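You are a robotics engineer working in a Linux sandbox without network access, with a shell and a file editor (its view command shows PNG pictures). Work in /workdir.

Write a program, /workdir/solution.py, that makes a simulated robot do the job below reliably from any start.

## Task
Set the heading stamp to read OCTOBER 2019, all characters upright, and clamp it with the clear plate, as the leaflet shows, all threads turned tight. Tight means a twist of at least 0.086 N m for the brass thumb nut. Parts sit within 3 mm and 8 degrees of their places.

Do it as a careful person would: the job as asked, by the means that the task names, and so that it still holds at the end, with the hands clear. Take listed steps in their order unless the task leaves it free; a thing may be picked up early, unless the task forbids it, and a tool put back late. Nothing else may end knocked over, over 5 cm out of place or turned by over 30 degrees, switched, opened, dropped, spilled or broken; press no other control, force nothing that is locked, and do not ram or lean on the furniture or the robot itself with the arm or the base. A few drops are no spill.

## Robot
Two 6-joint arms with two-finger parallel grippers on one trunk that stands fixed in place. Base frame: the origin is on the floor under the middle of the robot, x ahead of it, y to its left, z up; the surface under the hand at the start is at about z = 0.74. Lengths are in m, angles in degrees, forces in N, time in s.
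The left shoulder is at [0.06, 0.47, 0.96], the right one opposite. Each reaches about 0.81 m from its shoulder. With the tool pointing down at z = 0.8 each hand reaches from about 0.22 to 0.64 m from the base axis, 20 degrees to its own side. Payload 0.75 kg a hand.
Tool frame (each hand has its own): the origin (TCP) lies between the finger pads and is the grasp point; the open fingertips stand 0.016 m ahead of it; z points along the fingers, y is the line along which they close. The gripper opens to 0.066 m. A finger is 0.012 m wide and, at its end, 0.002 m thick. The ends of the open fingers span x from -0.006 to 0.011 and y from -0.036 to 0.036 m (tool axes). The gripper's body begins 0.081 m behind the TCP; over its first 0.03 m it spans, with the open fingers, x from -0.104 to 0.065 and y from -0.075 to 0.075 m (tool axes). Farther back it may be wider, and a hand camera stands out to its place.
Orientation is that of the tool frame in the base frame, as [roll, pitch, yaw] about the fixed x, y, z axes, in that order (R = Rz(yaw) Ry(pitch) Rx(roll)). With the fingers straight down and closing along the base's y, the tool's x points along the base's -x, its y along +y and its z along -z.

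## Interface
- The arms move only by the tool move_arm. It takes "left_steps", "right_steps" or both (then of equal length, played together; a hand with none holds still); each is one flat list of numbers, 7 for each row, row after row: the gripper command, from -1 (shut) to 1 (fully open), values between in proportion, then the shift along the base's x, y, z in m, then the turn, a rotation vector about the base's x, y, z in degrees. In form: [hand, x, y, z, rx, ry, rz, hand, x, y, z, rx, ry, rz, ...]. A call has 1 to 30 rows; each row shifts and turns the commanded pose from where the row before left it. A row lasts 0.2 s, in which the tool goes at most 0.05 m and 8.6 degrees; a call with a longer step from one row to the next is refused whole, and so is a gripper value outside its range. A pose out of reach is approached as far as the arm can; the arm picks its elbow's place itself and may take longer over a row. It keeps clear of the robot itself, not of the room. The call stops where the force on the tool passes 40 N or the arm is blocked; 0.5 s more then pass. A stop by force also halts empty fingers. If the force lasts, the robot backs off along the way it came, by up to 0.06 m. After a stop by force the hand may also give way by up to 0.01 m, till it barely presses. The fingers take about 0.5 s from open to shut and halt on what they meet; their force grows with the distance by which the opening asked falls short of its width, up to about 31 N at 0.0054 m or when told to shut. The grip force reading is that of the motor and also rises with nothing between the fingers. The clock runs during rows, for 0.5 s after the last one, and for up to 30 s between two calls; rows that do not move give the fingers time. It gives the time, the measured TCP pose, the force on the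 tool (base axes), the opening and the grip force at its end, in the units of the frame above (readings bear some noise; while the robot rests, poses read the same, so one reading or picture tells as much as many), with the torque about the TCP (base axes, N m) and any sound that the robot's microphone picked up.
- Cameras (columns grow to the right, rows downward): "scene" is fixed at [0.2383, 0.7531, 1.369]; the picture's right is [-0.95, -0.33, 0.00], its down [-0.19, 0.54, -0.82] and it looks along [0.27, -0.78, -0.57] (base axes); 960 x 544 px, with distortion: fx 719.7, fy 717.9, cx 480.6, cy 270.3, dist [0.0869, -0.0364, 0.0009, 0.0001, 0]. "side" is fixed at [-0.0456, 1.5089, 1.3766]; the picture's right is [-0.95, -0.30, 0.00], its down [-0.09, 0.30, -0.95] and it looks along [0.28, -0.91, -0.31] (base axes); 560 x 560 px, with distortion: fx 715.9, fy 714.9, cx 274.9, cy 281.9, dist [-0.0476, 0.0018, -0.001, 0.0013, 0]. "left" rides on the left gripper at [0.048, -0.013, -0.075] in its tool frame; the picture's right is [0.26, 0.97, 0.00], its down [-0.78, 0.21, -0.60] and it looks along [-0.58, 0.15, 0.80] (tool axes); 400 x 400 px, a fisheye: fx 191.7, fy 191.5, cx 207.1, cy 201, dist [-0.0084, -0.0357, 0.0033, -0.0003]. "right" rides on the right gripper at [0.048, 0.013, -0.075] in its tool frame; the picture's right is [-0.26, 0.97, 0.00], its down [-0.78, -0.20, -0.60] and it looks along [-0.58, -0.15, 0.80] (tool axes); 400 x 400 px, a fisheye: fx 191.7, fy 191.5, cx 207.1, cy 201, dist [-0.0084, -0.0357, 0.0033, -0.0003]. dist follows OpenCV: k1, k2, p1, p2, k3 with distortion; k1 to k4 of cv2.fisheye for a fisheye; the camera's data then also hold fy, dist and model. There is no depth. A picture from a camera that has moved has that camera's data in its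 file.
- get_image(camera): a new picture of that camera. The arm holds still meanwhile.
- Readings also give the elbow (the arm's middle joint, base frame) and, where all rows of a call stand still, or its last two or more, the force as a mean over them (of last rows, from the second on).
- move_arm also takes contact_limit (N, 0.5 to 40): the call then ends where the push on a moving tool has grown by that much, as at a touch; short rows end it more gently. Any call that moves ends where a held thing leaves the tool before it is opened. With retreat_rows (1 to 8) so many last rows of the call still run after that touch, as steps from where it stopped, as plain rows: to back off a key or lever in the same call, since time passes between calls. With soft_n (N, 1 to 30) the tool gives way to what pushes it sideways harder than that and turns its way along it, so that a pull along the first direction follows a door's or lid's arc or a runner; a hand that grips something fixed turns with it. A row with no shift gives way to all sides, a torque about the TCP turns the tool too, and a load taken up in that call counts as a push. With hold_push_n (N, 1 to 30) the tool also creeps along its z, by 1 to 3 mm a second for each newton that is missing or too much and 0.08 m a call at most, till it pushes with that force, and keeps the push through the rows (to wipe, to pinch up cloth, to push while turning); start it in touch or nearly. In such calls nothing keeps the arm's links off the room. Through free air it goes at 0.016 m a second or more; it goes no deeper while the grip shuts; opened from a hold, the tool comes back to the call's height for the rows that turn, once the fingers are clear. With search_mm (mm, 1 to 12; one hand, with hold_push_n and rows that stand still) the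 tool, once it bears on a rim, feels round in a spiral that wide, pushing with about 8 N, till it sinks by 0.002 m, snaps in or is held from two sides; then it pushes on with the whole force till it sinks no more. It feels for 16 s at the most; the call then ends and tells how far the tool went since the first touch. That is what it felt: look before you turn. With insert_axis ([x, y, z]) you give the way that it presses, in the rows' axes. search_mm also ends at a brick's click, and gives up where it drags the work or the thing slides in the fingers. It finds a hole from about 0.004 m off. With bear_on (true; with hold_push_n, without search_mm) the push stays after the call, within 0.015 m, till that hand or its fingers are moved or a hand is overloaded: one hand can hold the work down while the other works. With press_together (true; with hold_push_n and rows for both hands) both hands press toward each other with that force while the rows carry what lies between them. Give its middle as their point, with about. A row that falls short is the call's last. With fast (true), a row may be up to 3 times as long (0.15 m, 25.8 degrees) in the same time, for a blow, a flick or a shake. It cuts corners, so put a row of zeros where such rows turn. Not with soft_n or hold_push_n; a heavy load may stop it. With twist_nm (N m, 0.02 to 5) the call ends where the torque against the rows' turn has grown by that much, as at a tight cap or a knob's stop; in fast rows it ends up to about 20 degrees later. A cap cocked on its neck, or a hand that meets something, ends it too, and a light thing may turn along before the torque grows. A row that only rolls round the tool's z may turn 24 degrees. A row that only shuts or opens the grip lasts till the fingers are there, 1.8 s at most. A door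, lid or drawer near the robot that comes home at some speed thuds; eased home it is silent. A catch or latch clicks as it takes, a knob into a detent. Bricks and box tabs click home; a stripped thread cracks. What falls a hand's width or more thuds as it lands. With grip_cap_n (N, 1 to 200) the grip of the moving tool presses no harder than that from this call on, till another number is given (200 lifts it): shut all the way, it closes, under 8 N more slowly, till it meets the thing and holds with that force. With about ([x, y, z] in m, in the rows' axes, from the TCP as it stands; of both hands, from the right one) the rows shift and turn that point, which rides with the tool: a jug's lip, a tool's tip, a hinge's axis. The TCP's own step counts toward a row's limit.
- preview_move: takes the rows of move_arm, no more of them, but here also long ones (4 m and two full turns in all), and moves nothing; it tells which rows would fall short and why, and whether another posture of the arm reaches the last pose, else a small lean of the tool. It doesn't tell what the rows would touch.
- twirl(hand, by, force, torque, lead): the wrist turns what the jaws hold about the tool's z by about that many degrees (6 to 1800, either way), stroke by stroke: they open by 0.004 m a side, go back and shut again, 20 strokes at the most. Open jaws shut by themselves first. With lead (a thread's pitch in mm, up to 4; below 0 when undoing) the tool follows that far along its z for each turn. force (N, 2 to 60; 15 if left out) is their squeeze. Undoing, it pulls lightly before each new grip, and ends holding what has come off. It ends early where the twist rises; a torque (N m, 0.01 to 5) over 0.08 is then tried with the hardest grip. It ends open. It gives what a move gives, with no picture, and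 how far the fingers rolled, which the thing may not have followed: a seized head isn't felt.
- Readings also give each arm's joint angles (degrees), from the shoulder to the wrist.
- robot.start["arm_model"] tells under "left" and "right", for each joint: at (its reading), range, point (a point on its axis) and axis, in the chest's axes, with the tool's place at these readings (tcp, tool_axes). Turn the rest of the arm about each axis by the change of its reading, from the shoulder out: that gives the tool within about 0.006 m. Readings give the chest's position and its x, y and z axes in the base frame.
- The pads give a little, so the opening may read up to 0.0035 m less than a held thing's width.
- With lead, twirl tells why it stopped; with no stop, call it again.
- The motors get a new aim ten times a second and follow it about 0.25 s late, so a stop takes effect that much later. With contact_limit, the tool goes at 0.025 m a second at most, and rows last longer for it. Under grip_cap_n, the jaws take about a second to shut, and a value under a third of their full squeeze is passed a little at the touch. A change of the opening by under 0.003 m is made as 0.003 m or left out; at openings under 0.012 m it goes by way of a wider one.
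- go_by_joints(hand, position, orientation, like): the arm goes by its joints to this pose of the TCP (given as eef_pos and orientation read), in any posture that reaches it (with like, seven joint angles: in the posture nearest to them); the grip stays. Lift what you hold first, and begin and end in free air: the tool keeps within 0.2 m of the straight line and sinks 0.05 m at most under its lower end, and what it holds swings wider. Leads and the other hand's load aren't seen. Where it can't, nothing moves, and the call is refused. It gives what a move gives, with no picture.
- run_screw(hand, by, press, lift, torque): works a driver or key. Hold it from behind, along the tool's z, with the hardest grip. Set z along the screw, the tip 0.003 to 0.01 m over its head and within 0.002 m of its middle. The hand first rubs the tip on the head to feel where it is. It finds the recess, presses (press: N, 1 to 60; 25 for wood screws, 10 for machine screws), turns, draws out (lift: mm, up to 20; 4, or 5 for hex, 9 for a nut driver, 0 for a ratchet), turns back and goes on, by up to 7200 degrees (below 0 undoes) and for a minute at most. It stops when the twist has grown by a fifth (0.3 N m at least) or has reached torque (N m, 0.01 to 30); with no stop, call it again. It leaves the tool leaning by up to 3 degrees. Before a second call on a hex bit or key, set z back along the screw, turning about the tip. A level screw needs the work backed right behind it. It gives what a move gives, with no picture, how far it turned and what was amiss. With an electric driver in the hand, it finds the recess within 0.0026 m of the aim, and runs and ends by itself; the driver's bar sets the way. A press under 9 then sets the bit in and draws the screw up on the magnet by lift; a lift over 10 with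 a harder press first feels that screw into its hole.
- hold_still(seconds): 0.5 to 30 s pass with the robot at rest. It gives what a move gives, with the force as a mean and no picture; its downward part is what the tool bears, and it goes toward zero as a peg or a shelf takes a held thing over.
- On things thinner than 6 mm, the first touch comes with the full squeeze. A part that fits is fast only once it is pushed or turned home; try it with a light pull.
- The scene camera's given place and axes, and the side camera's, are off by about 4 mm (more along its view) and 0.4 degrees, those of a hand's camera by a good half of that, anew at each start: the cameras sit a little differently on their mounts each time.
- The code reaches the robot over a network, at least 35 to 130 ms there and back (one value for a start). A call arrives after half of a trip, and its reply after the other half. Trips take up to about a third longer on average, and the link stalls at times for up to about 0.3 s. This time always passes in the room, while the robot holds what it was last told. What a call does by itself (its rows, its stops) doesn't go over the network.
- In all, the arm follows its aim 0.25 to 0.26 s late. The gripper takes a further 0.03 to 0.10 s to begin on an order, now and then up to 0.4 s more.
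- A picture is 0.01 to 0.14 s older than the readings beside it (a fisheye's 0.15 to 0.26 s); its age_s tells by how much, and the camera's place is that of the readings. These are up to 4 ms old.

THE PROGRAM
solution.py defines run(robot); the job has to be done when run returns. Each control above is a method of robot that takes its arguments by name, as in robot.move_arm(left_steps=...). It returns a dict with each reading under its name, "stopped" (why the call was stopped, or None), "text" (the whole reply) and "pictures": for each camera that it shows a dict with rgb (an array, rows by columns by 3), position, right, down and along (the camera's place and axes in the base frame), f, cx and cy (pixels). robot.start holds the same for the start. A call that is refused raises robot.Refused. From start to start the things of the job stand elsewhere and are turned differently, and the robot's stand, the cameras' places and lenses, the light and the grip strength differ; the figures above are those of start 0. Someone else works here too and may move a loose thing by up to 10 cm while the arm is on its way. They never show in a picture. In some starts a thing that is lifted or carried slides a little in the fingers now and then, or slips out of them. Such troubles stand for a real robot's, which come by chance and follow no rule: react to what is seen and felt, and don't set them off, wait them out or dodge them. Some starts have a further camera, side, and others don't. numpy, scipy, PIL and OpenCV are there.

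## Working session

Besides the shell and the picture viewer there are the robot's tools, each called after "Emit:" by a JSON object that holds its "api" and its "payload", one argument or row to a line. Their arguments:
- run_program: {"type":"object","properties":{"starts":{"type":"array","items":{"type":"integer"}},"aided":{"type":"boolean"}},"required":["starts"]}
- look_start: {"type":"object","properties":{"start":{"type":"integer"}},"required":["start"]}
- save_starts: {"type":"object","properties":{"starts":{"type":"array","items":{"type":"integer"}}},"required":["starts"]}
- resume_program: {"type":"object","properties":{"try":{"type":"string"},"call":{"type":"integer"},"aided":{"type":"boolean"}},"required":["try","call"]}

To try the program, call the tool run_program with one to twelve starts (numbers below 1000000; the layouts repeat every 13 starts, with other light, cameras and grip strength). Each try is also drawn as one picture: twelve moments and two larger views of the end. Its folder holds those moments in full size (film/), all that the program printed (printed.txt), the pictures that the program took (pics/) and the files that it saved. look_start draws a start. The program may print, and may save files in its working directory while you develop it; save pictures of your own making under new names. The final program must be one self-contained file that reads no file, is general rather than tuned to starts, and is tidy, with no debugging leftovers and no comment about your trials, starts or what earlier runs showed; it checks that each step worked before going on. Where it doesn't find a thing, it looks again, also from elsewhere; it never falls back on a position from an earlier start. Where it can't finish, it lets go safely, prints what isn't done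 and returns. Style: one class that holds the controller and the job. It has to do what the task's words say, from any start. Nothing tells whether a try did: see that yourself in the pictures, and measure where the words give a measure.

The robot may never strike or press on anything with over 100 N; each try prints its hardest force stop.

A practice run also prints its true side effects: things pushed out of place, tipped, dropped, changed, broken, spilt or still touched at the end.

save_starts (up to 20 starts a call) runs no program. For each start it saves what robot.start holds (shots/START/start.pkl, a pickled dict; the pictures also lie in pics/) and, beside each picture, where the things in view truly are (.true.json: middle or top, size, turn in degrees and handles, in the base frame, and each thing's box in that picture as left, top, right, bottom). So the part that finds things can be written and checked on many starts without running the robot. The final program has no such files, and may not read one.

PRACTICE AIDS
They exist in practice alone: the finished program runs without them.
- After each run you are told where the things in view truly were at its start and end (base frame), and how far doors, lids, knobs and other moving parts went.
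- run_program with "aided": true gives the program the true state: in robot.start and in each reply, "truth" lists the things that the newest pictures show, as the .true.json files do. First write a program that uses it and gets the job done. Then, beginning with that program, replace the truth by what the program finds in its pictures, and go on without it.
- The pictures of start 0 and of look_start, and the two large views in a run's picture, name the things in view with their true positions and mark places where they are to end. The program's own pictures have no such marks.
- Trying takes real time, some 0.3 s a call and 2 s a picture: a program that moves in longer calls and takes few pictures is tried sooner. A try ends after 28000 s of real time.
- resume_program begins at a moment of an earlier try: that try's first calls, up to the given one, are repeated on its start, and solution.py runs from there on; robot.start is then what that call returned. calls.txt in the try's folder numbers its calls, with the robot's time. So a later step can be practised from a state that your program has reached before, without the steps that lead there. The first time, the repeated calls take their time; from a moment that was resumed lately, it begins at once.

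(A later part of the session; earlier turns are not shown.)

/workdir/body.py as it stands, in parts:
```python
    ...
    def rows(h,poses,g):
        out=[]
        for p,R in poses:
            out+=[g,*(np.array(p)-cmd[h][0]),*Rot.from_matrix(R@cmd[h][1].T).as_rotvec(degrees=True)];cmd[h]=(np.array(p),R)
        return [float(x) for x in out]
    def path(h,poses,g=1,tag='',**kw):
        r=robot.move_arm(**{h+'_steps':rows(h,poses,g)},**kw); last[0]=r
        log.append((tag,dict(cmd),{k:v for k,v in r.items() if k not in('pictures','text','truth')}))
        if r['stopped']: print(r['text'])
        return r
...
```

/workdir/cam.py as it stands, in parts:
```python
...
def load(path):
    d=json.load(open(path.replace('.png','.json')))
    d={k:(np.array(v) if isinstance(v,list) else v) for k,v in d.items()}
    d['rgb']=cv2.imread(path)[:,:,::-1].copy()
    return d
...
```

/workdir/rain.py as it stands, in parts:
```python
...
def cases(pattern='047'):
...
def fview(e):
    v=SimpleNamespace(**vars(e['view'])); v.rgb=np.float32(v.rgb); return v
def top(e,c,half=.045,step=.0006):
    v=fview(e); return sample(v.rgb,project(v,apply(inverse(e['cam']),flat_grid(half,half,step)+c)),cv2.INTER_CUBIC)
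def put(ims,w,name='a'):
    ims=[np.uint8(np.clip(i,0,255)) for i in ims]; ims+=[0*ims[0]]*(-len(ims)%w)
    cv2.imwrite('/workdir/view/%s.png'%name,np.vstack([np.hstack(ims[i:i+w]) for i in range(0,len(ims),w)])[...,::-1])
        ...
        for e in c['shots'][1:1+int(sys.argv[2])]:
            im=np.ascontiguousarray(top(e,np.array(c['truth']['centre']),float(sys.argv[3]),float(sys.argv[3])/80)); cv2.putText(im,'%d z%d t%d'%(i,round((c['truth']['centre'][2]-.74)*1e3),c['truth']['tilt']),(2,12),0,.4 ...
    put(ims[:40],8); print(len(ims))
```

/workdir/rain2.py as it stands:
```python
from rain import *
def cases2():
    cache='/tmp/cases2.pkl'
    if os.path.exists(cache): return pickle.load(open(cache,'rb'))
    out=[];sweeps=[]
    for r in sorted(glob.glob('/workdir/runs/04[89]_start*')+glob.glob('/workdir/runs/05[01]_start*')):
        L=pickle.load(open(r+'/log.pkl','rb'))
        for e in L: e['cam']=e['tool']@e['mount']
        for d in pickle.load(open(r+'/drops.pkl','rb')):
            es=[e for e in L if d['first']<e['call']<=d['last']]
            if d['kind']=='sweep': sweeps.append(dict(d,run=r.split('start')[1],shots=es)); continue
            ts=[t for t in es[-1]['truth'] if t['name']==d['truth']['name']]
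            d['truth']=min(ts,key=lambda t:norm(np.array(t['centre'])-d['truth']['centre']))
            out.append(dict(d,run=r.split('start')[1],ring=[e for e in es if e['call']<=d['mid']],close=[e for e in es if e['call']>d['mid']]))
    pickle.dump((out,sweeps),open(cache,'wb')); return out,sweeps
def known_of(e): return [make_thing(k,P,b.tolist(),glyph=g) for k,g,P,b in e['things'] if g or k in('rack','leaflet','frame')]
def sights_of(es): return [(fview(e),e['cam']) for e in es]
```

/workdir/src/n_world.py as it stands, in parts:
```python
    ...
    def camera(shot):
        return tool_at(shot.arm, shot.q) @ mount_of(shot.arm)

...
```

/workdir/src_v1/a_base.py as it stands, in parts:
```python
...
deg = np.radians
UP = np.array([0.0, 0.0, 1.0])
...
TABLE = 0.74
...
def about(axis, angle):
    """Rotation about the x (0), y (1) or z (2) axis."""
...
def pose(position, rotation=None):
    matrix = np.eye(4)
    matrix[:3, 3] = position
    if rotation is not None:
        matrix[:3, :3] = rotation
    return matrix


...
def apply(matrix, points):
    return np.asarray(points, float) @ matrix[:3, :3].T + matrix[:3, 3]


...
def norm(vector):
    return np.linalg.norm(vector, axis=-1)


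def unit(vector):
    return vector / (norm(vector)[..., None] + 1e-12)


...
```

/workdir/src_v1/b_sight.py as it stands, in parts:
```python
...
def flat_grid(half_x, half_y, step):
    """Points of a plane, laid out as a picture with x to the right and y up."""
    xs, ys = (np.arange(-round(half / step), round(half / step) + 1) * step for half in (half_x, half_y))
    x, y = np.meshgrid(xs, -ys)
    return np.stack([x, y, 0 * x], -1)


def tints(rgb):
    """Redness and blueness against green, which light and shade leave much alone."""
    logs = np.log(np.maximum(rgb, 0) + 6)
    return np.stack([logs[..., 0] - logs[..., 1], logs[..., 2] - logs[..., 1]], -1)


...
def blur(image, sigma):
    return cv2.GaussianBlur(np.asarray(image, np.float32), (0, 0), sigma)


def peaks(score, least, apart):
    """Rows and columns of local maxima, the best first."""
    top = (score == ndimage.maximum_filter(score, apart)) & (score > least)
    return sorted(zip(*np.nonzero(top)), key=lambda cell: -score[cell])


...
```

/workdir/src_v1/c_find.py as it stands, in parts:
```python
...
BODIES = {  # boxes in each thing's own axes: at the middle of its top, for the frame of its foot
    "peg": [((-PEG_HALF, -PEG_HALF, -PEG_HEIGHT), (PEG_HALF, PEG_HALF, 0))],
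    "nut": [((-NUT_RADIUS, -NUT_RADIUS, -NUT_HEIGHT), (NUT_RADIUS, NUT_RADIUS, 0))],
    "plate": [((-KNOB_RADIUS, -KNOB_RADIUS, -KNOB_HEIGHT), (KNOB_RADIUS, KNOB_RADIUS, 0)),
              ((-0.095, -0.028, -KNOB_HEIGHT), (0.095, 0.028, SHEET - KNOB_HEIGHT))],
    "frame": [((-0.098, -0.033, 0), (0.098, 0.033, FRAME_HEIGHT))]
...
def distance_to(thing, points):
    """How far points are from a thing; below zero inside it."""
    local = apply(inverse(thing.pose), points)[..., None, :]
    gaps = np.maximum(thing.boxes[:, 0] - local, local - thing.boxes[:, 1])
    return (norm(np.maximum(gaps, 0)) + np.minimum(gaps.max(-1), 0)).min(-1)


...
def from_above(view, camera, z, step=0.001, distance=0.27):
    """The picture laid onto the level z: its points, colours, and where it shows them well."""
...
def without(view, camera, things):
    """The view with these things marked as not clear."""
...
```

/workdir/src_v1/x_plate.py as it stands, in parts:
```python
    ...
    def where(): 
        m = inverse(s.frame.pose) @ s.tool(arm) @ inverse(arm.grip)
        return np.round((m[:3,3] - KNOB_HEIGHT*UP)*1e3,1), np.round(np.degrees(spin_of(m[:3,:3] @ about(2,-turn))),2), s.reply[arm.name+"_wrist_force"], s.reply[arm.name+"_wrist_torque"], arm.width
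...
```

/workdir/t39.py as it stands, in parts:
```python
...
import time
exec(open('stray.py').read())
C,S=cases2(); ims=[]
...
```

View /workdir/view/a.png

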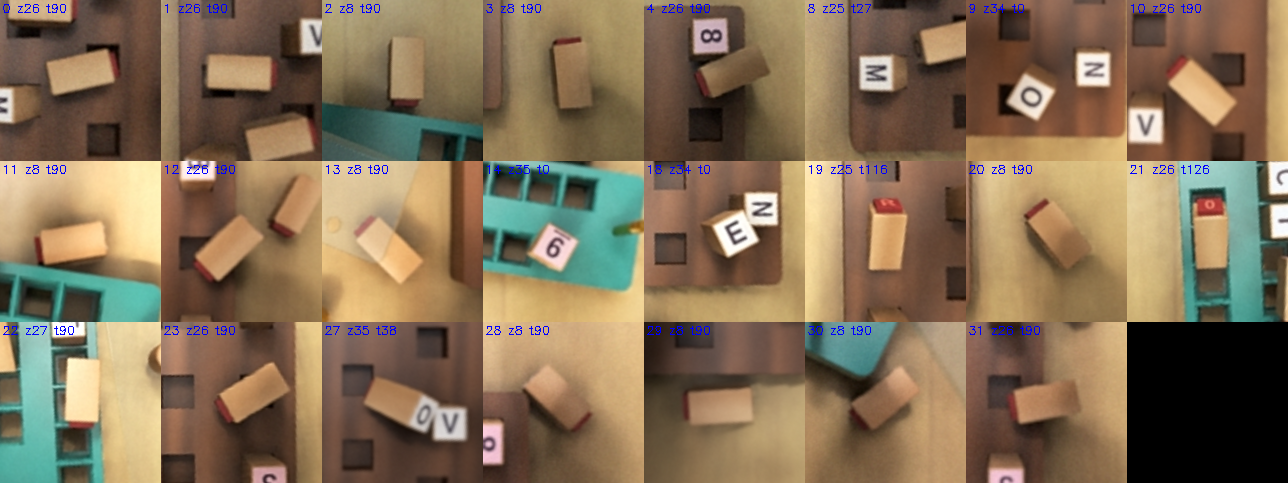

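```bash
cd /workdir && cat > stray.py <<'E'
def looks_of(rgb):
    return np.dstack([tints(rgb), np.log(rgb[..., 1] + 6)])

def edge_field(looks, shown, k=3):
    down, right = np.gradient(blur(looks * [1.5, 1, 0.6], 0.8), axis=(0, 1))
    field = ((right + 1j * down) ** 2).sum(-1)
    return field / (np.abs(field) + k * np.median(np.abs(field[shown])) + 1e-9) * shown

def face_scores(field, half=(0.015, 0.008), step=0.001):
    grid = flat_grid(0.02, 0.02, step)
    best = np.zeros(field.shape) - 1; arg = np.zeros(field.shape)
    for heading in deg(np.arange(0, 180, 7.5)):
        local = (grid @ about(2, heading))[..., :2]
        across = np.float32((field * np.exp(2j * heading)).real)
        sides = []
        for axis, side in itertools.product((0, 1), (-1, 1)):
            line = np.exp(-((local[..., axis] * side - half[axis]) / 0.001) ** 2) * (np.abs(local[..., 1 - axis]) < half[1 - axis] - 0.0015)
            sides.append(cv2.filter2D(across, -1, np.float32(line / line.sum())) * (1 - 2 * axis))
        inside = np.float32(np.all(np.abs(local) < np.array(half) - 0.003, -1))
        score = (np.mean(sides, 0) + np.min(sides, 0)) / 2 - 0.5 * cv2.filter2D(np.float32(np.abs(field)), -1, inside / inside.sum())
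        arg = np.where(score > best, heading, arg); best = np.maximum(score, best)
    return best, arg
E
cat > t41.py <<'E'
from rain2 import *
import time
exec(open('stray.py').read())
C,S=cases2(); rows=[]
def evaluate(e):
    v,cam=fview(e),e['cam']; out=[]
    for level in (0.016,0.034):
        points,rgb,shown=from_above(v,cam,TABLE+level)
        looks=looks_of(rgb); med=np.median(looks[shown&(points[...,0]<.66)],0)
        sc,arg=face_scores(edge_field(looks,shown))
        mean=blur(looks-med,3)
        for cell in peaks(sc,0.05,15)[:12]:
            p=points[cell]-[0,0,.008]
            ts=[t for t in e['truth'] if ' peg' in t['name'] and 'holder' not in t['name']]
            t=min(ts,key=lambda t:norm(np.array(t['centre'][:2])-p[:2])) if ts else dict(centre=[9,9,9],tilt=0)
            d=norm(np.array(t['centre'][:2])-p[:2]); 
            true=d<.013 and t['tilt']>30
            out.append(dict(sc=sc[cell],level=level,true=true,dz=t['centre'][2]-p[2],tilt=t['tilt'],d=d,col=mean[cell],dist=norm(p-cam[:3,3]),im=np.uint8(np.clip(top(e,points[cell],.03,.00075),0,255)),p=p))
    return out
t0=time.time()
for i,c in enumerate(C):
    if c['kind']!='peg' or c['truth']['tilt']<30: continue
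    p=np.array(c['truth']['centre']); line=[]
    for j,e in enumerate(c['ring'][:3]+c['close'][:1]):
        o=evaluate(e); rows+=o
        mine=[r['sc'] for r in o if norm(r['p'][:2]-p[:2])<.013 and abs(r['p'][2]-p[2])<.011]
        line.append('%.2f'%max(mine+[0]))
    print(i,round((p[2]-TABLE)*1e3),c['truth']['tilt'],line)
print(time.time()-t0)
pickle.dump(rows,open('/tmp/rows.pkl','wb'))
F=sorted([r for r in rows if not r['true']],key=lambda r:-r['sc'])
ims=[]
for r in F[:64]:
    im=r['im'].copy(); cv2.putText(im,'%.2f %d'%(r['sc'],r['level']*1e3),(2,10),0,.35,(0,0,255),1); ims.append(im)
put(ims,16)
E
python3 t41.py
```

```text
0 26 90 ['0.72', '0.71', '0.69', '0.77']
1 26 90 ['0.71', '0.63', '0.63', '0.70']
2 8 90 ['0.47', '0.35', '0.12', '0.49']
3 8 90 ['0.55', '0.37', '0.49', '0.59']
4 26 90 ['0.41', '0.33', '0.30', '0.38']
10 26 90 ['0.67', '0.39', '0.60', '0.65']
11 8 90 ['0.35', '0.21', '0.59', '0.50']
12 26 90 ['0.63', '0.49', '0.58', '0.63']
13 8 90 ['0.45', '0.49', '0.42', '0.52']
19 25 116 ['0.21', '0.34', '0.00', '0.30']
20 8 90 ['0.40', '0.49', '0.58', '0.49']
21 26 126 ['0.37', '0.23', '0.00', '0.19']
22 27 90 ['0.70', '0.30', '0.00', '0.60']
23 26 90 ['0.69', '0.17', '0.67', '0.65']
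27 35 38 ['0.25', '0.70', '0.39', '0.37']
28 8 90 ['0.40', '0.32', '0.31', '0.38']
29 8 90 ['0.49', '0.37', '0.28', '0.51']
30 8 90 ['0.49', '0.42', '0.48', '0.46']
31 26 90 ['0.53', '0.44', '0.50', '0.57']
165.5211501121521
```

View /workdir/view/a.png

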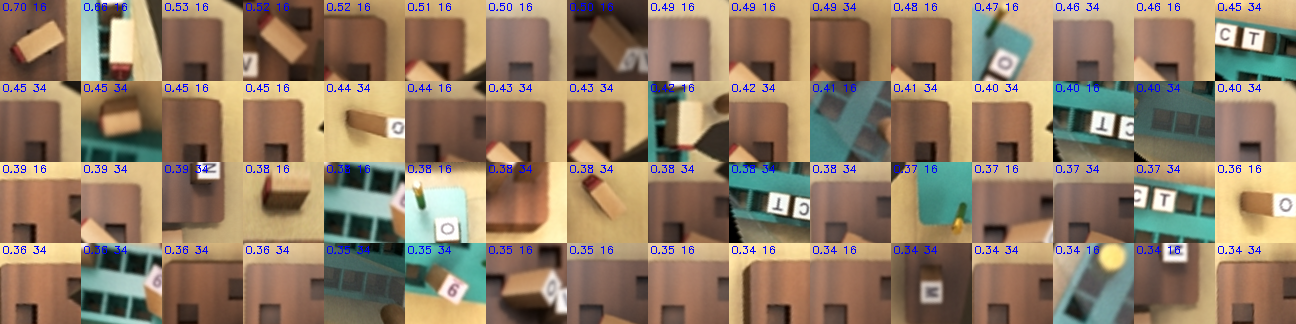

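```bash
cd /workdir && cat > t42.py <<'E'
from rain2 import *
rows=pickle.load(open('/tmp/rows.pkl','rb'))
W=400; im=np.full((W,3*W,3),255,np.uint8)
def pt(k,x,y,xr,yr): return (int(k*W+(x-xr[0])/(xr[1]-xr[0])*W), int(W-(y-yr[0])/(yr[1]-yr[0])*W))
R,B,L=(-.2,.6),(-.4,.5),(-1.5,.6)
for k,(xr,yr) in enumerate(((R,B),(R,L),(B,L))):
    for v in np.arange(-2,2,.1):
        c=(150,150,150) if abs(v)<.01 else (235,235,235)
        if xr[0]<v<xr[1]: cv2.line(im,pt(k,v,yr[0],xr,yr),pt(k,v,yr[1],xr,yr),c)
        cv2.line(im,pt(k,xr[0],v,xr,yr),pt(k,xr[1],v,xr,yr),c)
for true in (False,True):
  for r in rows:
    if r['sc']<.2 or r['true']!=true or true and abs(r['dz'])>.011: continue
    c=r['col']; col=((0,170,0) if r['level']<.02 else (255,0,0)) if true else (0,0,200)
    for k,(a,b,xr,yr) in enumerate(((0,1,R,B),(0,2,R,L),(1,2,B,L))):
        if xr[0]<c[a]<xr[1]: cv2.circle(im,pt(k,c[a],c[b],xr,yr),2 if true else 1,col,-1)
cv2.imwrite('view/a.png',im[...,::-1])
E
python3 t42.py
```

```text
(no output)
```

View /workdir/view/a.png

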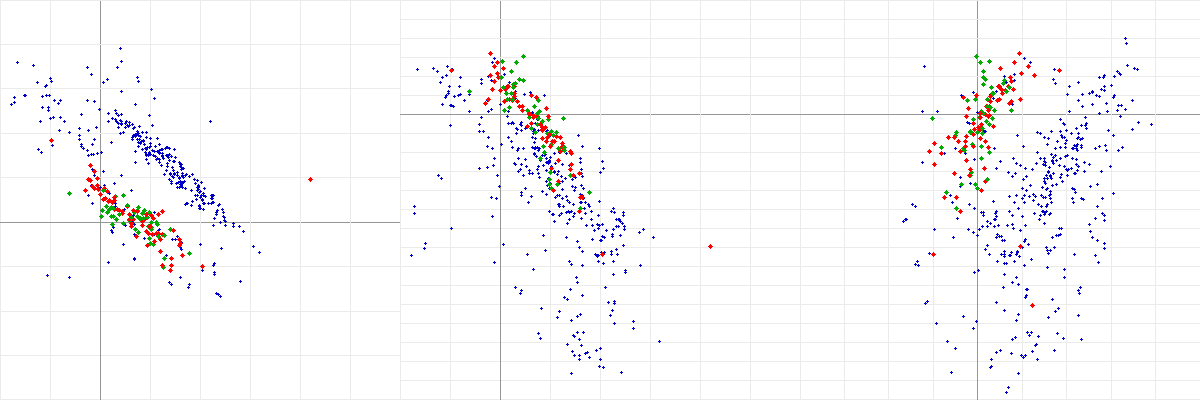

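```bash
cd /workdir && cat > t40.py <<'E'
from rain2 import *
C,S=cases2(); ims=[]
for i,c in enumerate(C):
    t=c['truth']; p=np.array(t['centre']); k=c['kind']
    if k=='peg': continue
    print(i,c['run'],k,round((p[2]-TABLE)*1e3),t['tilt'],end=' | ')
    for e in c['close'][:2]:
        h=.024 if k=='nut' else .11
        im=np.uint8(np.clip(top(e,p,h,h/80),0,255)).copy(); cv2.putText(im,'%d z%d t%d'%(i,round((p[2]-.74)*1e3),t['tilt']),(2,12),0,.4,(0,0,255),1); ims.append(im)
for i,c in enumerate(cases()):
    t=c['truth']; p=np.array(t['centre']); k=c['kind']
    if k!='nut' or t['tilt']<10: continue
    for e in c['shots'][1:4]:
        im=np.uint8(np.clip(top(e,p,.024,.0003),0,255)).copy(); cv2.putText(im,'a%d z%d t%d'%(i,round((p[2]-.74)*1e3),t['tilt']),(2,12),0,.4,(0,0,255),1); ims.append(im)
put(ims[:40],8); print(len(ims))
E
python3 t40.py
```

```text
5 3 plate 28 11 | 6 3 nut 7 180 | 7 3 nut 9 90 | 15 8 plate 23 19 | 16 8 nut 9 90 | 17 8 nut 7 0 | 24 10 plate 13 0 | 25 10 nut 7 0 | 26 10 nut 9 90 | 32 13 plate 37 14 | 33 13 nut 26 0 | 34 13 nut 7 0 | 36
```

View /workdir/view/a.png

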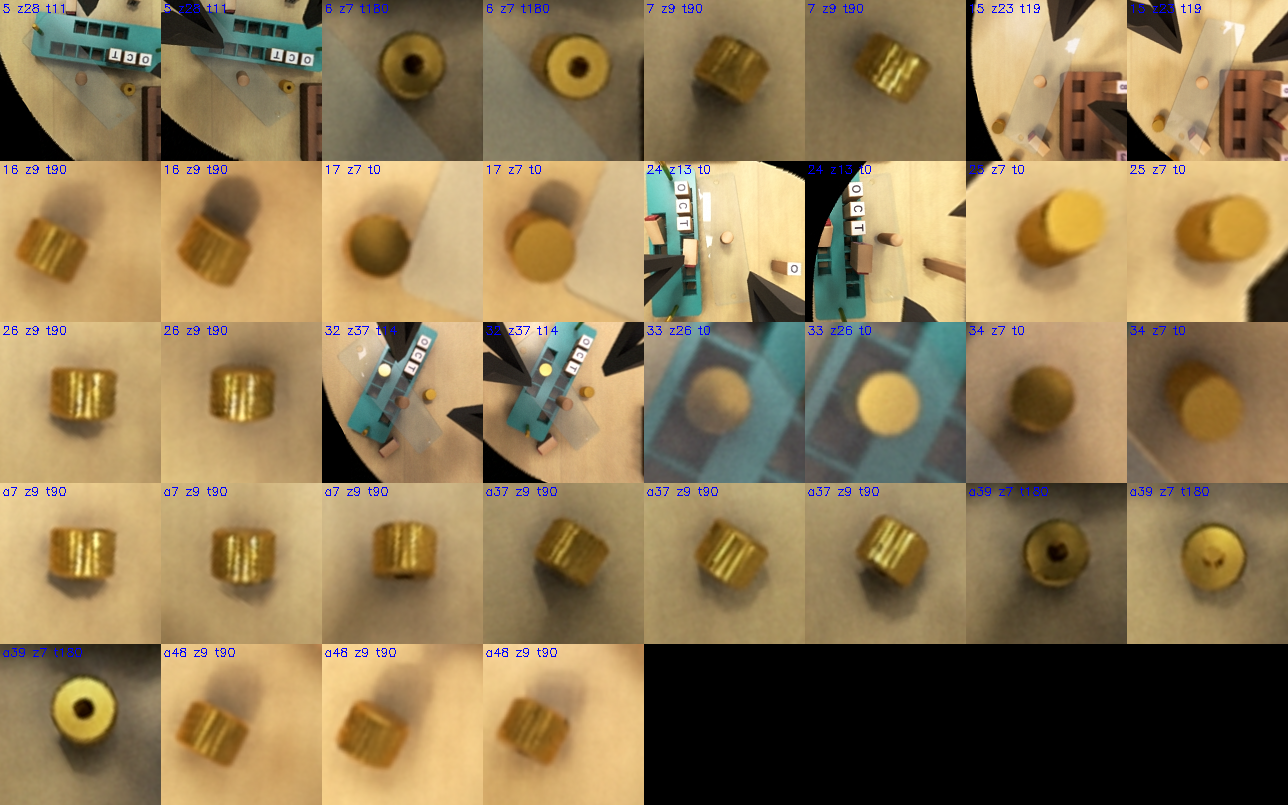

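```bash
cd /workdir && cat > stray.py <<'E'
def looks_of(rgb):
    return np.dstack([tints(rgb), np.log(rgb[..., 1] + 6)])

def resting(kind, xy, heading, tilt=0.0, floor=0.0):
    box, turn = BODIES[kind][0], about(2, heading) @ about(1, tilt)
    return pose([*xy[:2], TABLE + floor + np.abs(turn[2]) @ np.ptp(box, axis=0) / 2], turn) @ pose(-np.mean(box, 0))

FACES = {
    "peg": [(90, 0.016, lambda x, y: np.minimum(0.015 - abs(x), 0.008 - abs(y)))],
    "nut": [(0, 0.0133, lambda x, y: 0.0088 - np.hypot(x, y)),
            (90, 0.011, lambda x, y: np.minimum(0.0067 - abs(x), 0.0088 - abs(y))),
            (180, 0.0133, lambda x, y: 0.003 - abs(np.hypot(x, y) - 0.0058))],
    "plate": [(0, 0.026, lambda x, y: 0.0078 - np.hypot(x, y))],
}

def edge_field(layers):
    down, right = np.gradient(np.atleast_3d(blur(layers, 0.7)), axis=(0, 1))
    return ((right + 1j * down) ** 2).sum(-1)

def covering(image, template):
    return cv2.filter2D(np.float32(image), -1, np.float32(template))

PEN=0.5
def find_astray(view, camera, known, kind, least=0.1):
    furniture = [thing for thing in known if thing.kind in ("rack", "frame")]
    view, found = without(view, camera, [thing for thing in known if thing not in furniture]), []
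    for (tilt, height, depth), floor in itertools.product(FACES[kind], FLOORS[kind]):
        points, rgb, shown = from_above(view, camera, TABLE + floor + height)
        looks = looks_of(rgb)
        red, blue, light = np.moveaxis(looks - np.median(looks[shown & (points[..., 0] < 0.66)], 0), -1, 0)
        like = blue < -0.25 if kind == "nut" else (blue > -0.25) & (red > -0.08) & (red + 0.9 * blue - 0.07 * light < 0.145)
        field = edge_field(looks * [1.5, 1, 0.6])
        field *= shown / (np.abs(field) + 3 * np.median(np.abs(field[shown])) + 1e-9)
        for heading in deg(np.arange(0, 180 if tilt == 90 else 1, 10)):
            x, y, _ = np.moveaxis(flat_grid(0.02, 0.02, 0.001) @ about(2, heading), -1, 0)
            face, core = np.clip(depth(x, y) / 0.001 + 0.5, 0, 1), depth(x, y) > 0.002
            rim = edge_field(face)
            score = (covering(field.real, rim.real) + covering(field.imag, rim.imag)) / np.abs(rim).sum()
            score -= PEN * (kind!='nut' or tilt!=90) * covering(np.abs(field), core / core.sum())
            score *= covering(like & shown, core / core.sum()) > 0.7
            for cell in peaks(score, least, 15)[:5]:
                under = min([distance_to(thing, points[cell] * [1, 1, 0] + (TABLE + 0.009) * UP) for thing in furniture] + [1])
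                if kind == "plate" or (under < 0.006 if floor else under > 0):
                    found.append((score[cell], resting(kind, points[cell], heading, deg(tilt), floor), tilt, floor))
    out = []
    for f in sorted(found, key=lambda f: -f[0]):
        mid = lambda f: unit(apply(f[1], np.mean(BODIES[kind][0], 0)) - camera[:3, 3]) * norm(f[1][:3, 3] - camera[:3, 3]) ** 0
        if all(norm(mid(f) - mid(g)) * norm(f[1][:3, 3] - camera[:3, 3]) > 0.014 for g in out): out.append(f)
    return out
FLOORS = {"peg": (0, 0.018), "nut": (0, 0.018), "plate": np.arange(0, 0.045, 0.006)}
E
cat > t41.py <<'E'
from rain2 import *
import time
exec(open('stray.py').read())
C,S=cases2(); F=[]; kind=sys.argv[1]
if len(sys.argv)>2: exec(sys.argv[2])
t0=time.time()
def truths(e): return [t for t in e['truth'] if {'peg':' peg','nut':'nut','plate':'plate'}[kind] in t['name'] and 'holder' not in t['name'] and (kind!='peg' or t['tilt']>30)]
for i,c in enumerate(C):
    if c['kind']!=kind or kind=='peg' and c['truth']['tilt']<30: continue
    p=np.array(c['truth']['centre']); line=[]
    for j,e in enumerate(c['ring'][:3]+c['close'][:2]):
        o=find_astray(fview(e),e['cam'],known_of(e),kind); s='-'
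        for sc,P,tilt,floor in o[::-1]:
            m=apply(P,np.mean(BODIES[kind][0],0))
            if norm((m-p)[:2])<.016: s='%.2f t%d %s'%(sc,tilt,np.round((m-p)*1e3).astype(int).tolist() if j>2 else round((m-p)[2]*1e3))
            elif all(norm((m-t['centre'])[:2])>.016 for t in truths(e)): F.append((sc,np.uint8(np.clip(top(e,m+[0,0,.007],.03,.00075),0,255)),floor))
        line.append(s)
    print(i,round((p[2]-TABLE)*1e3),c['truth']['tilt'],' | '.join(line))
print(time.time()-t0)
ims=[]
for sc,im,fl in sorted(F,key=lambda r:-r[0])[:48]:
    im=im.copy(); cv2.putText(im,'%.2f %d'%(sc,fl*1e3),(2,10),0,.35,(0,0,255),1); ims.append(im)
if ims: put(ims,16,kind)
E
python3 t41.py peg & (python3 t41.py nut; python3 t41.py plate) > /tmp/o.txt; wait; cat /tmp/o.txt; python3 -c "
import cv2,numpy as np,os
cv2.imwrite('view/a.png',np.vstack([cv2.imread('view/%s.png'%k) for k in ('peg','nut','plate') if os.path.exists('view/%s.png'%k)]))"
```

```text
0 26 90 0.67 t90 0 | 0.61 t90 0 | - | 0.76 t90 [-2, 4, 0] | 0.52 t90 [-2, 4, 0]
1 26 90 0.67 t90 0 | 0.57 t90 0 | 0.61 t90 0 | 0.67 t90 [-3, 5, 0] | -
2 8 90 0.52 t90 0 | 0.41 t90 0 | - | 0.54 t90 [1, 5, 0] | -
3 8 90 0.51 t90 0 | 0.43 t90 0 | 0.21 t90 0 | 0.53 t90 [2, 2, 0] | 0.57 t90 [3, 2, 0]
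4 26 90 0.33 t90 0 | 0.25 t90 0 | - | - | -
10 26 90 0.63 t90 0 | 0.49 t90 0 | 0.59 t90 0 | 0.63 t90 [-3, -4, 0] | 0.54 t90 [-4, -4, 0]
11 8 90 0.43 t90 0 | 0.44 t90 0 | 0.60 t90 0 | 0.56 t90 [-4, -3, 0] | 0.49 t90 [-4, -3, 0]
12 26 90 0.62 t90 0 | 0.56 t90 -18 | 0.55 t90 0 | 0.64 t90 [-7, -2, 0] | 0.54 t90 [-7, -4, 0]
13 8 90 0.44 t90 0 | 0.47 t90 0 | 0.40 t90 0 | 0.43 t90 [-8, -5, 0] | 0.47 t90 [-7, -4, 0]
19 25 116 0.29 t90 1 | 0.32 t90 1 | - | 0.37 t90 [-2, 2, 1] | -
20 8 90 0.52 t90 0 | 0.45 t90 0 | - | - | -
21 26 126 0.41 t90 0 | 0.21 t90 0 | - | 0.38 t90 [1, -4, 0] | 0.40 t90 [1, 5, 0]
22 27 90 0.63 t90 -1 | - | - | 0.54 t90 [1, 6, -1] | 0.59 t90 [2, 6, -1]
23 26 90 0.65 t90 0 | 0.41 t90 0 | - | - | 0.70 t90 [5, 5, 0]
27 35 38 0.35 t90 -9 | - | - | 0.46 t90 [-1, 1, -9] | 0.21 t90 [-5, -4, -9]
28 8 90 0.44 t90 0 | 0.39 t90 0 | 0.38 t90 0 | 0.39 t90 [-5, 2, 0] | 0.54 t90 [-4, 2, 0]
29 8 90 0.51 t90 0 | 0.46 t90 0 | 0.36 t90 0 | 0.53 t90 [-2, 0, 0] | 0.47 t90 [-2, 1, 0]
30 8 90 0.55 t90 0 | 0.49 t90 0 | 0.50 t90 0 | 0.12 t90 [2, 1, 0] | 0.54 t90 [0, 2, 0]
31 26 90 0.59 t90 0 | 0.47 t90 -18 | - | 0.59 t90 [-1, 2, 0] | 0.50 t90 [0, 2, 0]
132.98967671394348
6 7 180 0.67 t90 2 | 0.67 t90 2 | 0.66 t90 2 | 0.63 t90 [3, 3, 2] | 0.63 t90 [2, 4, 2]
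7 9 90 0.49 t90 0 | 0.45 t90 0 | 0.84 t90 0 | 0.87 t90 [2, 4, 0] | 0.80 t90 [2, 4, 0]
16 9 90 0.87 t90 0 | 0.72 t90 0 | 0.85 t90 0 | 0.91 t90 [-9, -2, 0] | 0.89 t90 [-9, -3, 0]
17 7 0 0.68 t90 2 | 0.66 t90 2 | 0.67 t90 2 | 0.63 t90 [-8, 0, 2] | 0.73 t0 [-8, -1, 0]
25 7 0 - | - | - | 0.65 t90 [5, 5, 2] | 0.65 t90 [-6, 1, 2]
26 9 90 0.80 t90 0 | 0.58 t90 0 | 0.71 t90 0 | 0.78 t90 [0, 3, 0] | 0.71 t90 [-2, 3, 0]
33 26 0 - | 0.57 t90 1 | - | - | 0.67 t0 [-3, 0, -1]
34 7 0 0.68 t90 2 | 0.66 t90 2 | 0.68 t90 2 | 0.69 t90 [-3, 0, 2] | 0.65 t90 [0, -1, 2]
65.00719237327576
5 28 11 0.57 t0 -15 | 0.59 t0 -15 | - | 0.20 t0 [-15, -1, -3] | 0.16 t0 [-2, -12, 3]
15 23 19 0.49 t0 -10 | 0.49 t0 -10 | 0.43 t0 -10 | 0.48 t0 [-12, -2, 8] | 0.60 t0 [-13, 1, 8]
24 13 0 0.46 t0 0 | 0.36 t0 0 | - | 0.35 t0 [3, 4, 0] | 0.26 t0 [0, 4, 0]
32 37 14 0.52 t0 -18 | 0.16 t0 -24 | 0.22 t0 -24 | - | -
10.898478984832764
```

View /workdir/view/a.png

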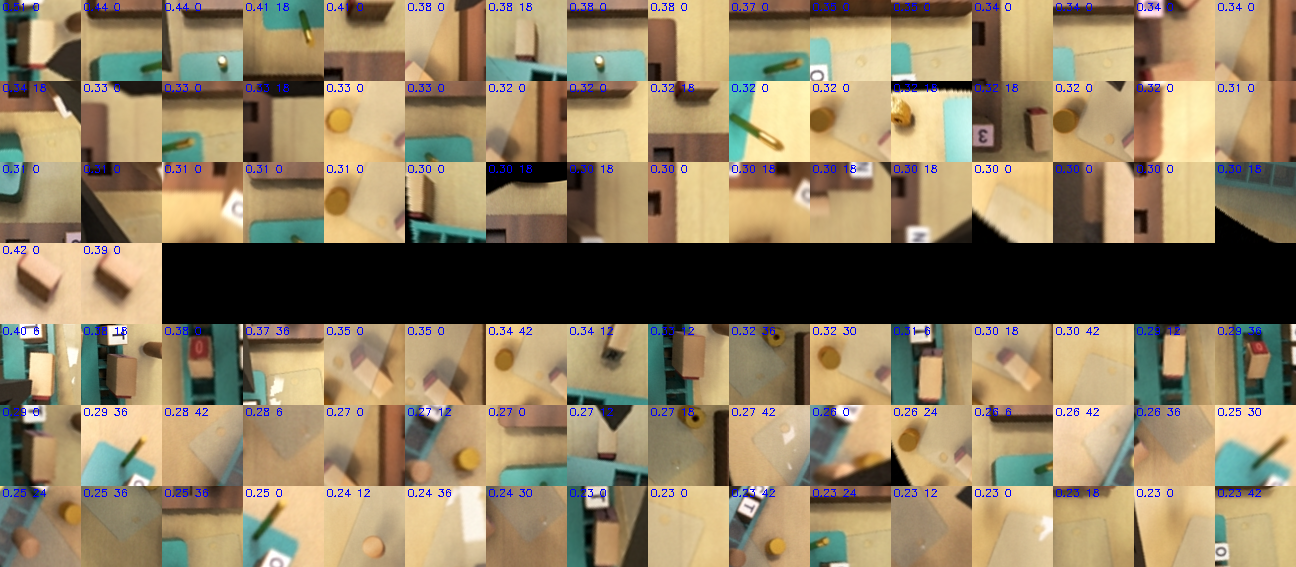

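```bash
cd /workdir && cat > t43.py <<'E'
from rain2 import *
exec(open('stray.py').read())
C,S=cases2(); ims=[]
for i,j in [(4,0),(4,1),(20,0),(20,1),(23,0),(1,1),(2,1),(19,1),(30,0),(32,0),(5,0),(33,0)]:
    c=C[i]; e=c['close'][j]; p=np.array(c['truth']['centre'])+[0,0,.008]
    known=known_of(e); v=without(fview(e),e['cam'],[t for t in known if t.kind not in('rack','frame')])
    points,rgb,shown=from_above(v,e['cam'],p[2]); looks=looks_of(rgb)
    med=np.median(looks[shown & (points[..., 0] < 0.66)], 0)
    red,blue,light=np.moveaxis(looks-med,-1,0)
    like=(blue > -0.25) & (red > -0.08) & (red + 0.9 * blue - 0.07 * light < 0.145)
    r,cc=np.unravel_index(norm(points-p).argmin(),shown.shape); w=np.s_[r-40:r+40,cc-40:cc+40]
    print(i,j,np.round((looks-med)[r-3:r+3,cc-3:cc+3].mean((0,1)),2),np.round(med,2))
    ims+=[cv2.resize(rgb[w],None,fx=2,fy=2),cv2.resize(np.uint8(np.dstack([like*255,like*255,shown*255])[w]),None,fx=2,fy=2)]
put(ims,8,'b')
E
python3 t43.py
```

```text
4 0 [ 0.13 -0.02 -0.4 ] [ 0.14 -0.36  4.94]
4 1 [ 0.14 -0.02 -0.29] [ 0.12 -0.34  5.15]
20 0 [ 0.14 -0.01 -0.34] [ 0.17 -0.39  5.15]
20 1 [ 0.11  0.01 -0.42] [ 0.19 -0.4   5.16]
23 0 [ 0.15 -0.02 -0.3 ] [ 0.15 -0.37  5.27]
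1 1 [ 0.07  0.07 -0.2 ] [ 0.16 -0.35  5.14]
2 1 [ 0.13 -0.01 -0.2 ] [ 0.09 -0.3   5.12]
19 1 [ 0.18 -0.06 -0.35] [ 0.13 -0.35  5.32]
30 0 [ 0.11  0.   -0.4 ] [ 0.2  -0.31  5.09]
32 0 [ 0.16 -0.01 -0.44] [ 0.17 -0.3   5.1 ]
5 0 [ 0.14  0.   -0.4 ] [ 0.1  -0.33  5.05]
33 0 [ 0.04 -0.15 -0.24] [ 0.16 -0.28  5.2 ]
```

```bash
cd /workdir && cat > stray.py <<'E'
def looks_of(rgb):
    return np.dstack([tints(rgb), np.log(rgb[..., 1] + 6)])

def against_table(rgb, table):
    looks = looks_of(rgb)
    return np.moveaxis(looks - np.median(looks[table], 0), -1, 0)

def resting(kind, xy, heading, tilt=0.0, floor=0.0):
    box, turn = BODIES[kind][0], about(2, heading) @ about(1, tilt)
    return pose([*xy[:2], TABLE + floor + np.abs(turn[2]) @ np.ptp(box, axis=0) / 2], turn) @ pose(-np.mean(box, 0))

FACES = {
    "peg": [(90, 0.016, lambda x, y: np.minimum(0.015 - abs(x), 0.008 - abs(y)))],
    "nut": [(0, 0.0133, lambda x, y: 0.0088 - np.hypot(x, y)),
            (90, 0.011, lambda x, y: np.minimum(0.0067 - abs(x), 0.0088 - abs(y))),
            (180, 0.0133, lambda x, y: 0.003 - abs(np.hypot(x, y) - 0.0058))],
    "plate": [(0, 0.026, lambda x, y: 0.0078 - np.hypot(x, y))],
}

def edge_field(layers):
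    down, right = np.gradient(np.atleast_3d(blur(layers, 0.7)), axis=(0, 1))
    return ((right + 1j * down) ** 2).sum(-1)

def mean_under(image, template):
    """How well an image agrees with a template, both maybe complex, laid on it at each cell."""
    parts = (np.real, np.imag)[:1 + np.iscomplexobj(template)]
    return sum(cv2.filter2D(np.float32(part(image)), -1, np.float32(part(template))) for part in parts) / np.abs(template).sum()

PEN={'peg':.5,'nut':0,'plate':.5}; K=3
def find_astray(view, camera, known, kind, least=0.1):
    view, found = without(view, camera, [thing for thing in known if thing.glyph and kind == "peg"]), []
    for (tilt, height, depth), floor in itertools.product(FACES[kind], (0, 0.018, 0.038)[:2+(kind!='peg')]):
        points, rgb, shown = from_above(view, camera, TABLE + floor + height)
        red, blue, light = against_table(rgb, shown & (points[..., 0] < 0.66))
        like = blue < -0.25 if kind == "nut" else (blue > -0.25) & (red > -0.08) & (red + 0.9 * blue - 0.07 * light < 0.185)
        field = edge_field(np.dstack([1.5 * red, blue, 0.6 * light]))
        field *= shown / (np.abs(field) + K * np.median(np.abs(field[shown])) + 1e-9)
        for heading in deg(np.arange(0, 180 if tilt == 90 else 1, 10)):
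            x, y, _ = np.moveaxis(flat_grid(0.02, 0.02, 0.001) @ about(2, heading), -1, 0)
            rim, core = edge_field(np.clip(depth(x, y) / 0.001 + 0.5, 0, 1)), depth(x, y) > 0.002
            side = np.argmin([depth(x + dx, y + dy) for dx, dy in ((1e-4, 0), (-1e-4, 0), (0, 1e-4), (0, -1e-4))], 0)
            sides = [mean_under(field, rim * (side == k)) for k in range(4)]
            score = (np.mean(sides, 0) + np.min(sides, 0)) / 2 - PEN[kind] * mean_under(np.abs(field), core)
            for cell in peaks(score * (mean_under(like & shown, core) > 0.7), least, 15)[:5]:
                under, within = (min(distance_to(thing, [*points[cell][:2], TABLE + floor + z]) for thing in known) for z in (-0.006, 0.008))
                if within > 0 and (under < 0.006 or not floor):
                    found.append((score[cell], resting(kind, points[cell], heading, deg(tilt), floor), tilt, floor))
    out = []
    for f in sorted(found, key=lambda f: -f[0]):
        mid = lambda f: unit(apply(f[1], np.mean(BODIES[kind][0], 0)) - camera[:3, 3])
        same=[g for g in out if norm(mid(f) - mid(g)) * norm(f[1][:3, 3] - camera[:3, 3]) < 0.014]
        if not same: out.append((*f,{}))
        else: same[0][4].setdefault(f[2],round(float(f[0]),2))
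    return out
E
sed -i "s/for sc,P,tilt,floor in o\[::-1\]:/for sc,P,tilt,floor,oth in o[::-1]:/; s/s='%.2f t%d %s'%(sc,tilt,/s='%.2f t%d %s %s'%(sc,tilt,{k:v for k,v in oth.items() if k!=tilt} or '',/" t41.py
cat > r41.sh <<'E'
python3 t41.py peg "$1" & (python3 t41.py nut "$1"; python3 t41.py plate "$1") > /tmp/o.txt; wait; cat /tmp/o.txt; python3 -c "
import cv2,numpy as np,os
cv2.imwrite('view/a.png',np.vstack([cv2.imread('view/%s.png'%k) for k in ('peg','nut','plate') if os.path.exists('view/%s.png'%k)]))"
E
rm view/nut.png; bash r41.sh pass
```

```text
0 26 90 0.65 t90  0 | 0.48 t90  0 | 0.63 t90  0 | 0.74 t90  [-2, 4, 0] | 0.15 t90  [-2, 4, 0]
1 26 90 0.63 t90  0 | 0.52 t90  0 | 0.58 t90  0 | 0.60 t90  [-3, 5, 0] | 0.63 t90  [-3, 4, 0]
2 8 90 0.44 t90  0 | 0.31 t90  0 | - | 0.48 t90  [1, 5, 0] | 0.51 t90  [1, 6, 0]
3 8 90 0.42 t90  0 | 0.33 t90  0 | 0.45 t90  0 | 0.45 t90  [3, 2, 0] | 0.50 t90  [3, 2, 0]
4 26 90 0.16 t90  0 | - | 0.17 t90  0 | 0.10 t90  [4, 5, 0] | 0.23 t90  [4, 5, 0]
10 26 90 0.61 t90  0 | 0.33 t90  0 | 0.58 t90  0 | 0.61 t90  [-3, -4, 0] | 0.45 t90  [-4, -4, 0]
11 8 90 0.25 t90  0 | 0.12 t90  0 | 0.54 t90  0 | 0.43 t90  [-4, -3, 0] | 0.25 t90  [-4, -1, 0]
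12 26 90 0.59 t90  0 | 0.55 t90  -18 | 0.53 t90  0 | 0.62 t90  [-7, -2, 0] | 0.67 t90  [-7, -3, 0]
13 8 90 0.38 t90  0 | 0.41 t90  0 | 0.34 t90  0 | 0.40 t90  [-8, -5, 0] | 0.43 t90  [-7, -4, 0]
19 25 116 - | 0.22 t90  1 | - | 0.20 t90  [-2, -1, 1] | -
20 8 90 0.37 t90  0 | 0.39 t90  0 | 0.52 t90  0 | 0.44 t90  [5, 2, 0] | 0.65 t90  [5, 3, 0]
21 26 126 0.26 t90  0 | 0.15 t90  0 | - | - | 0.26 t90  [1, 5, 0]
22 27 90 0.57 t90  -1 | - | - | 0.51 t90  [1, 6, -1] | 0.41 t90  [2, 5, -1]
23 26 90 0.62 t90  0 | - | 0.63 t90  0 | 0.61 t90  [5, 5, 0] | 0.60 t90  [5, 5, 0]
27 35 38 - | - | 0.29 t90  -9 | - | -
28 8 90 0.34 t90  0 | 0.21 t90  0 | 0.22 t90  0 | 0.31 t90  [-5, 2, 0] | 0.40 t90  [-4, 3, 0]
29 8 90 0.44 t90  0 | 0.27 t90  0 | 0.21 t90  0 | 0.47 t90  [-2, 0, 0] | 0.39 t90  [-2, 0, 0]
30 8 90 0.50 t90  0 | 0.37 t90  0 | 0.40 t90  0 | 0.46 t90  [0, 3, 0] | 0.46 t90  [0, 2, 0]
31 26 90 0.48 t90  0 | 0.43 t90  0 | 0.45 t90  0 | 0.57 t90  [0, 2, 0] | 0.44 t90  [-1, 2, 0]
295.0351822376251
6 7 180 0.97 t0 {180: 0.96, 90: 0.61} 0 | 0.94 t180 {0: 0.93, 90: 0.6} 0 | 0.96 t0 {180: 0.89, 90: 0.58} 0 | 0.94 t0 {180: 0.93, 90: 0.5} [2, 4, 0] | 0.92 t0 {180: 0.92, 90: 0.54} [2, 4, 0]
7 9 90 0.55 t180 {90: 0.21} -2 | 0.31 t90 {180: 0.27, 0: 0.14} 0 | 0.82 t90 {0: 0.67, 180: 0.5} 0 | 0.83 t90 {0: 0.67, 180: 0.55} [2, 4, 0] | 0.75 t90 {0: 0.63, 180: 0.49} [2, 4, 0]
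16 9 90 0.85 t90 {0: 0.75, 180: 0.61} 0 | 0.63 t90 {0: 0.61, 180: 0.51} 0 | 0.83 t0 {90: 0.81, 180: 0.66} -2 | 0.89 t90 {0: 0.66, 180: 0.55} [-9, -2, 0] | 0.87 t90 {0: 0.65, 180: 0.55} [-10, -3, 0]
17 7 0 0.96 t0 {180: 0.73, 90: 0.64} 0 | 0.83 t0 {180: 0.64, 90: 0.64} 0 | 0.84 t0 {180: 0.72, 90: 0.63} 0 | 0.97 t0 {180: 0.75, 90: 0.54} [-9, -1, 0] | 0.93 t0 {180: 0.7, 90: 0.54} [-8, -1, 0]
25 7 0 - | - | - | 0.87 t0 {180: 0.68, 90: 0.6} [5, 4, 0] | 0.82 t0 {180: 0.64, 90: 0.59} [5, 4, 0]
26 9 90 0.75 t90 {0: 0.63, 180: 0.51} 0 | 0.41 t90 {0: 0.37, 180: 0.29} 0 | 0.67 t0 {180: 0.63, 90: 0.62} -2 | 0.73 t90 {0: 0.63, 180: 0.48} [0, 3, 0] | 0.67 t0 {90: 0.62, 180: 0.52} [0, 3, -2]
33 26 0 - | 0.94 t0 {90: 0.59} -1 | - | - | 0.98 t0 {180: 0.73, 90: 0.58} [-2, 0, -1]
34 7 0 0.98 t0 {180: 0.75, 90: 0.63} 0 | 0.90 t0 {180: 0.72, 90: 0.63} 0 | 0.96 t0 {180: 0.76, 90: 0.64} 0 | 0.96 t0 {180: 0.75, 90: 0.63} [-3, 0, 0] | 0.89 t0 {180: 0.69, 90: 0.58} [-1, 0, 0]
218.83341574668884
5 28 11 0.54 t0  -15 | 0.58 t0  -15 | 0.56 t0  -15 | 0.55 t0  [1, 2, -15] | 0.63 t0  [3, -1, -15]
15 23 19 0.45 t0  -10 | 0.46 t0  -10 | 0.33 t0  -10 | 0.29 t0  [-10, -2, -10] | 0.47 t0  [-9, -3, -10]
24 13 0 0.41 t0  0 | 0.29 t0  0 | - | 0.27 t0  [2, 4, 0] | 0.16 t0  [-15, 6, 0]
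32 37 14 0.45 t0  -24 | - | 0.50 t0  -24 | 0.32 t0  [6, -1, -24] | 0.37 t0  [11, -5, -24]
6.420196056365967
```

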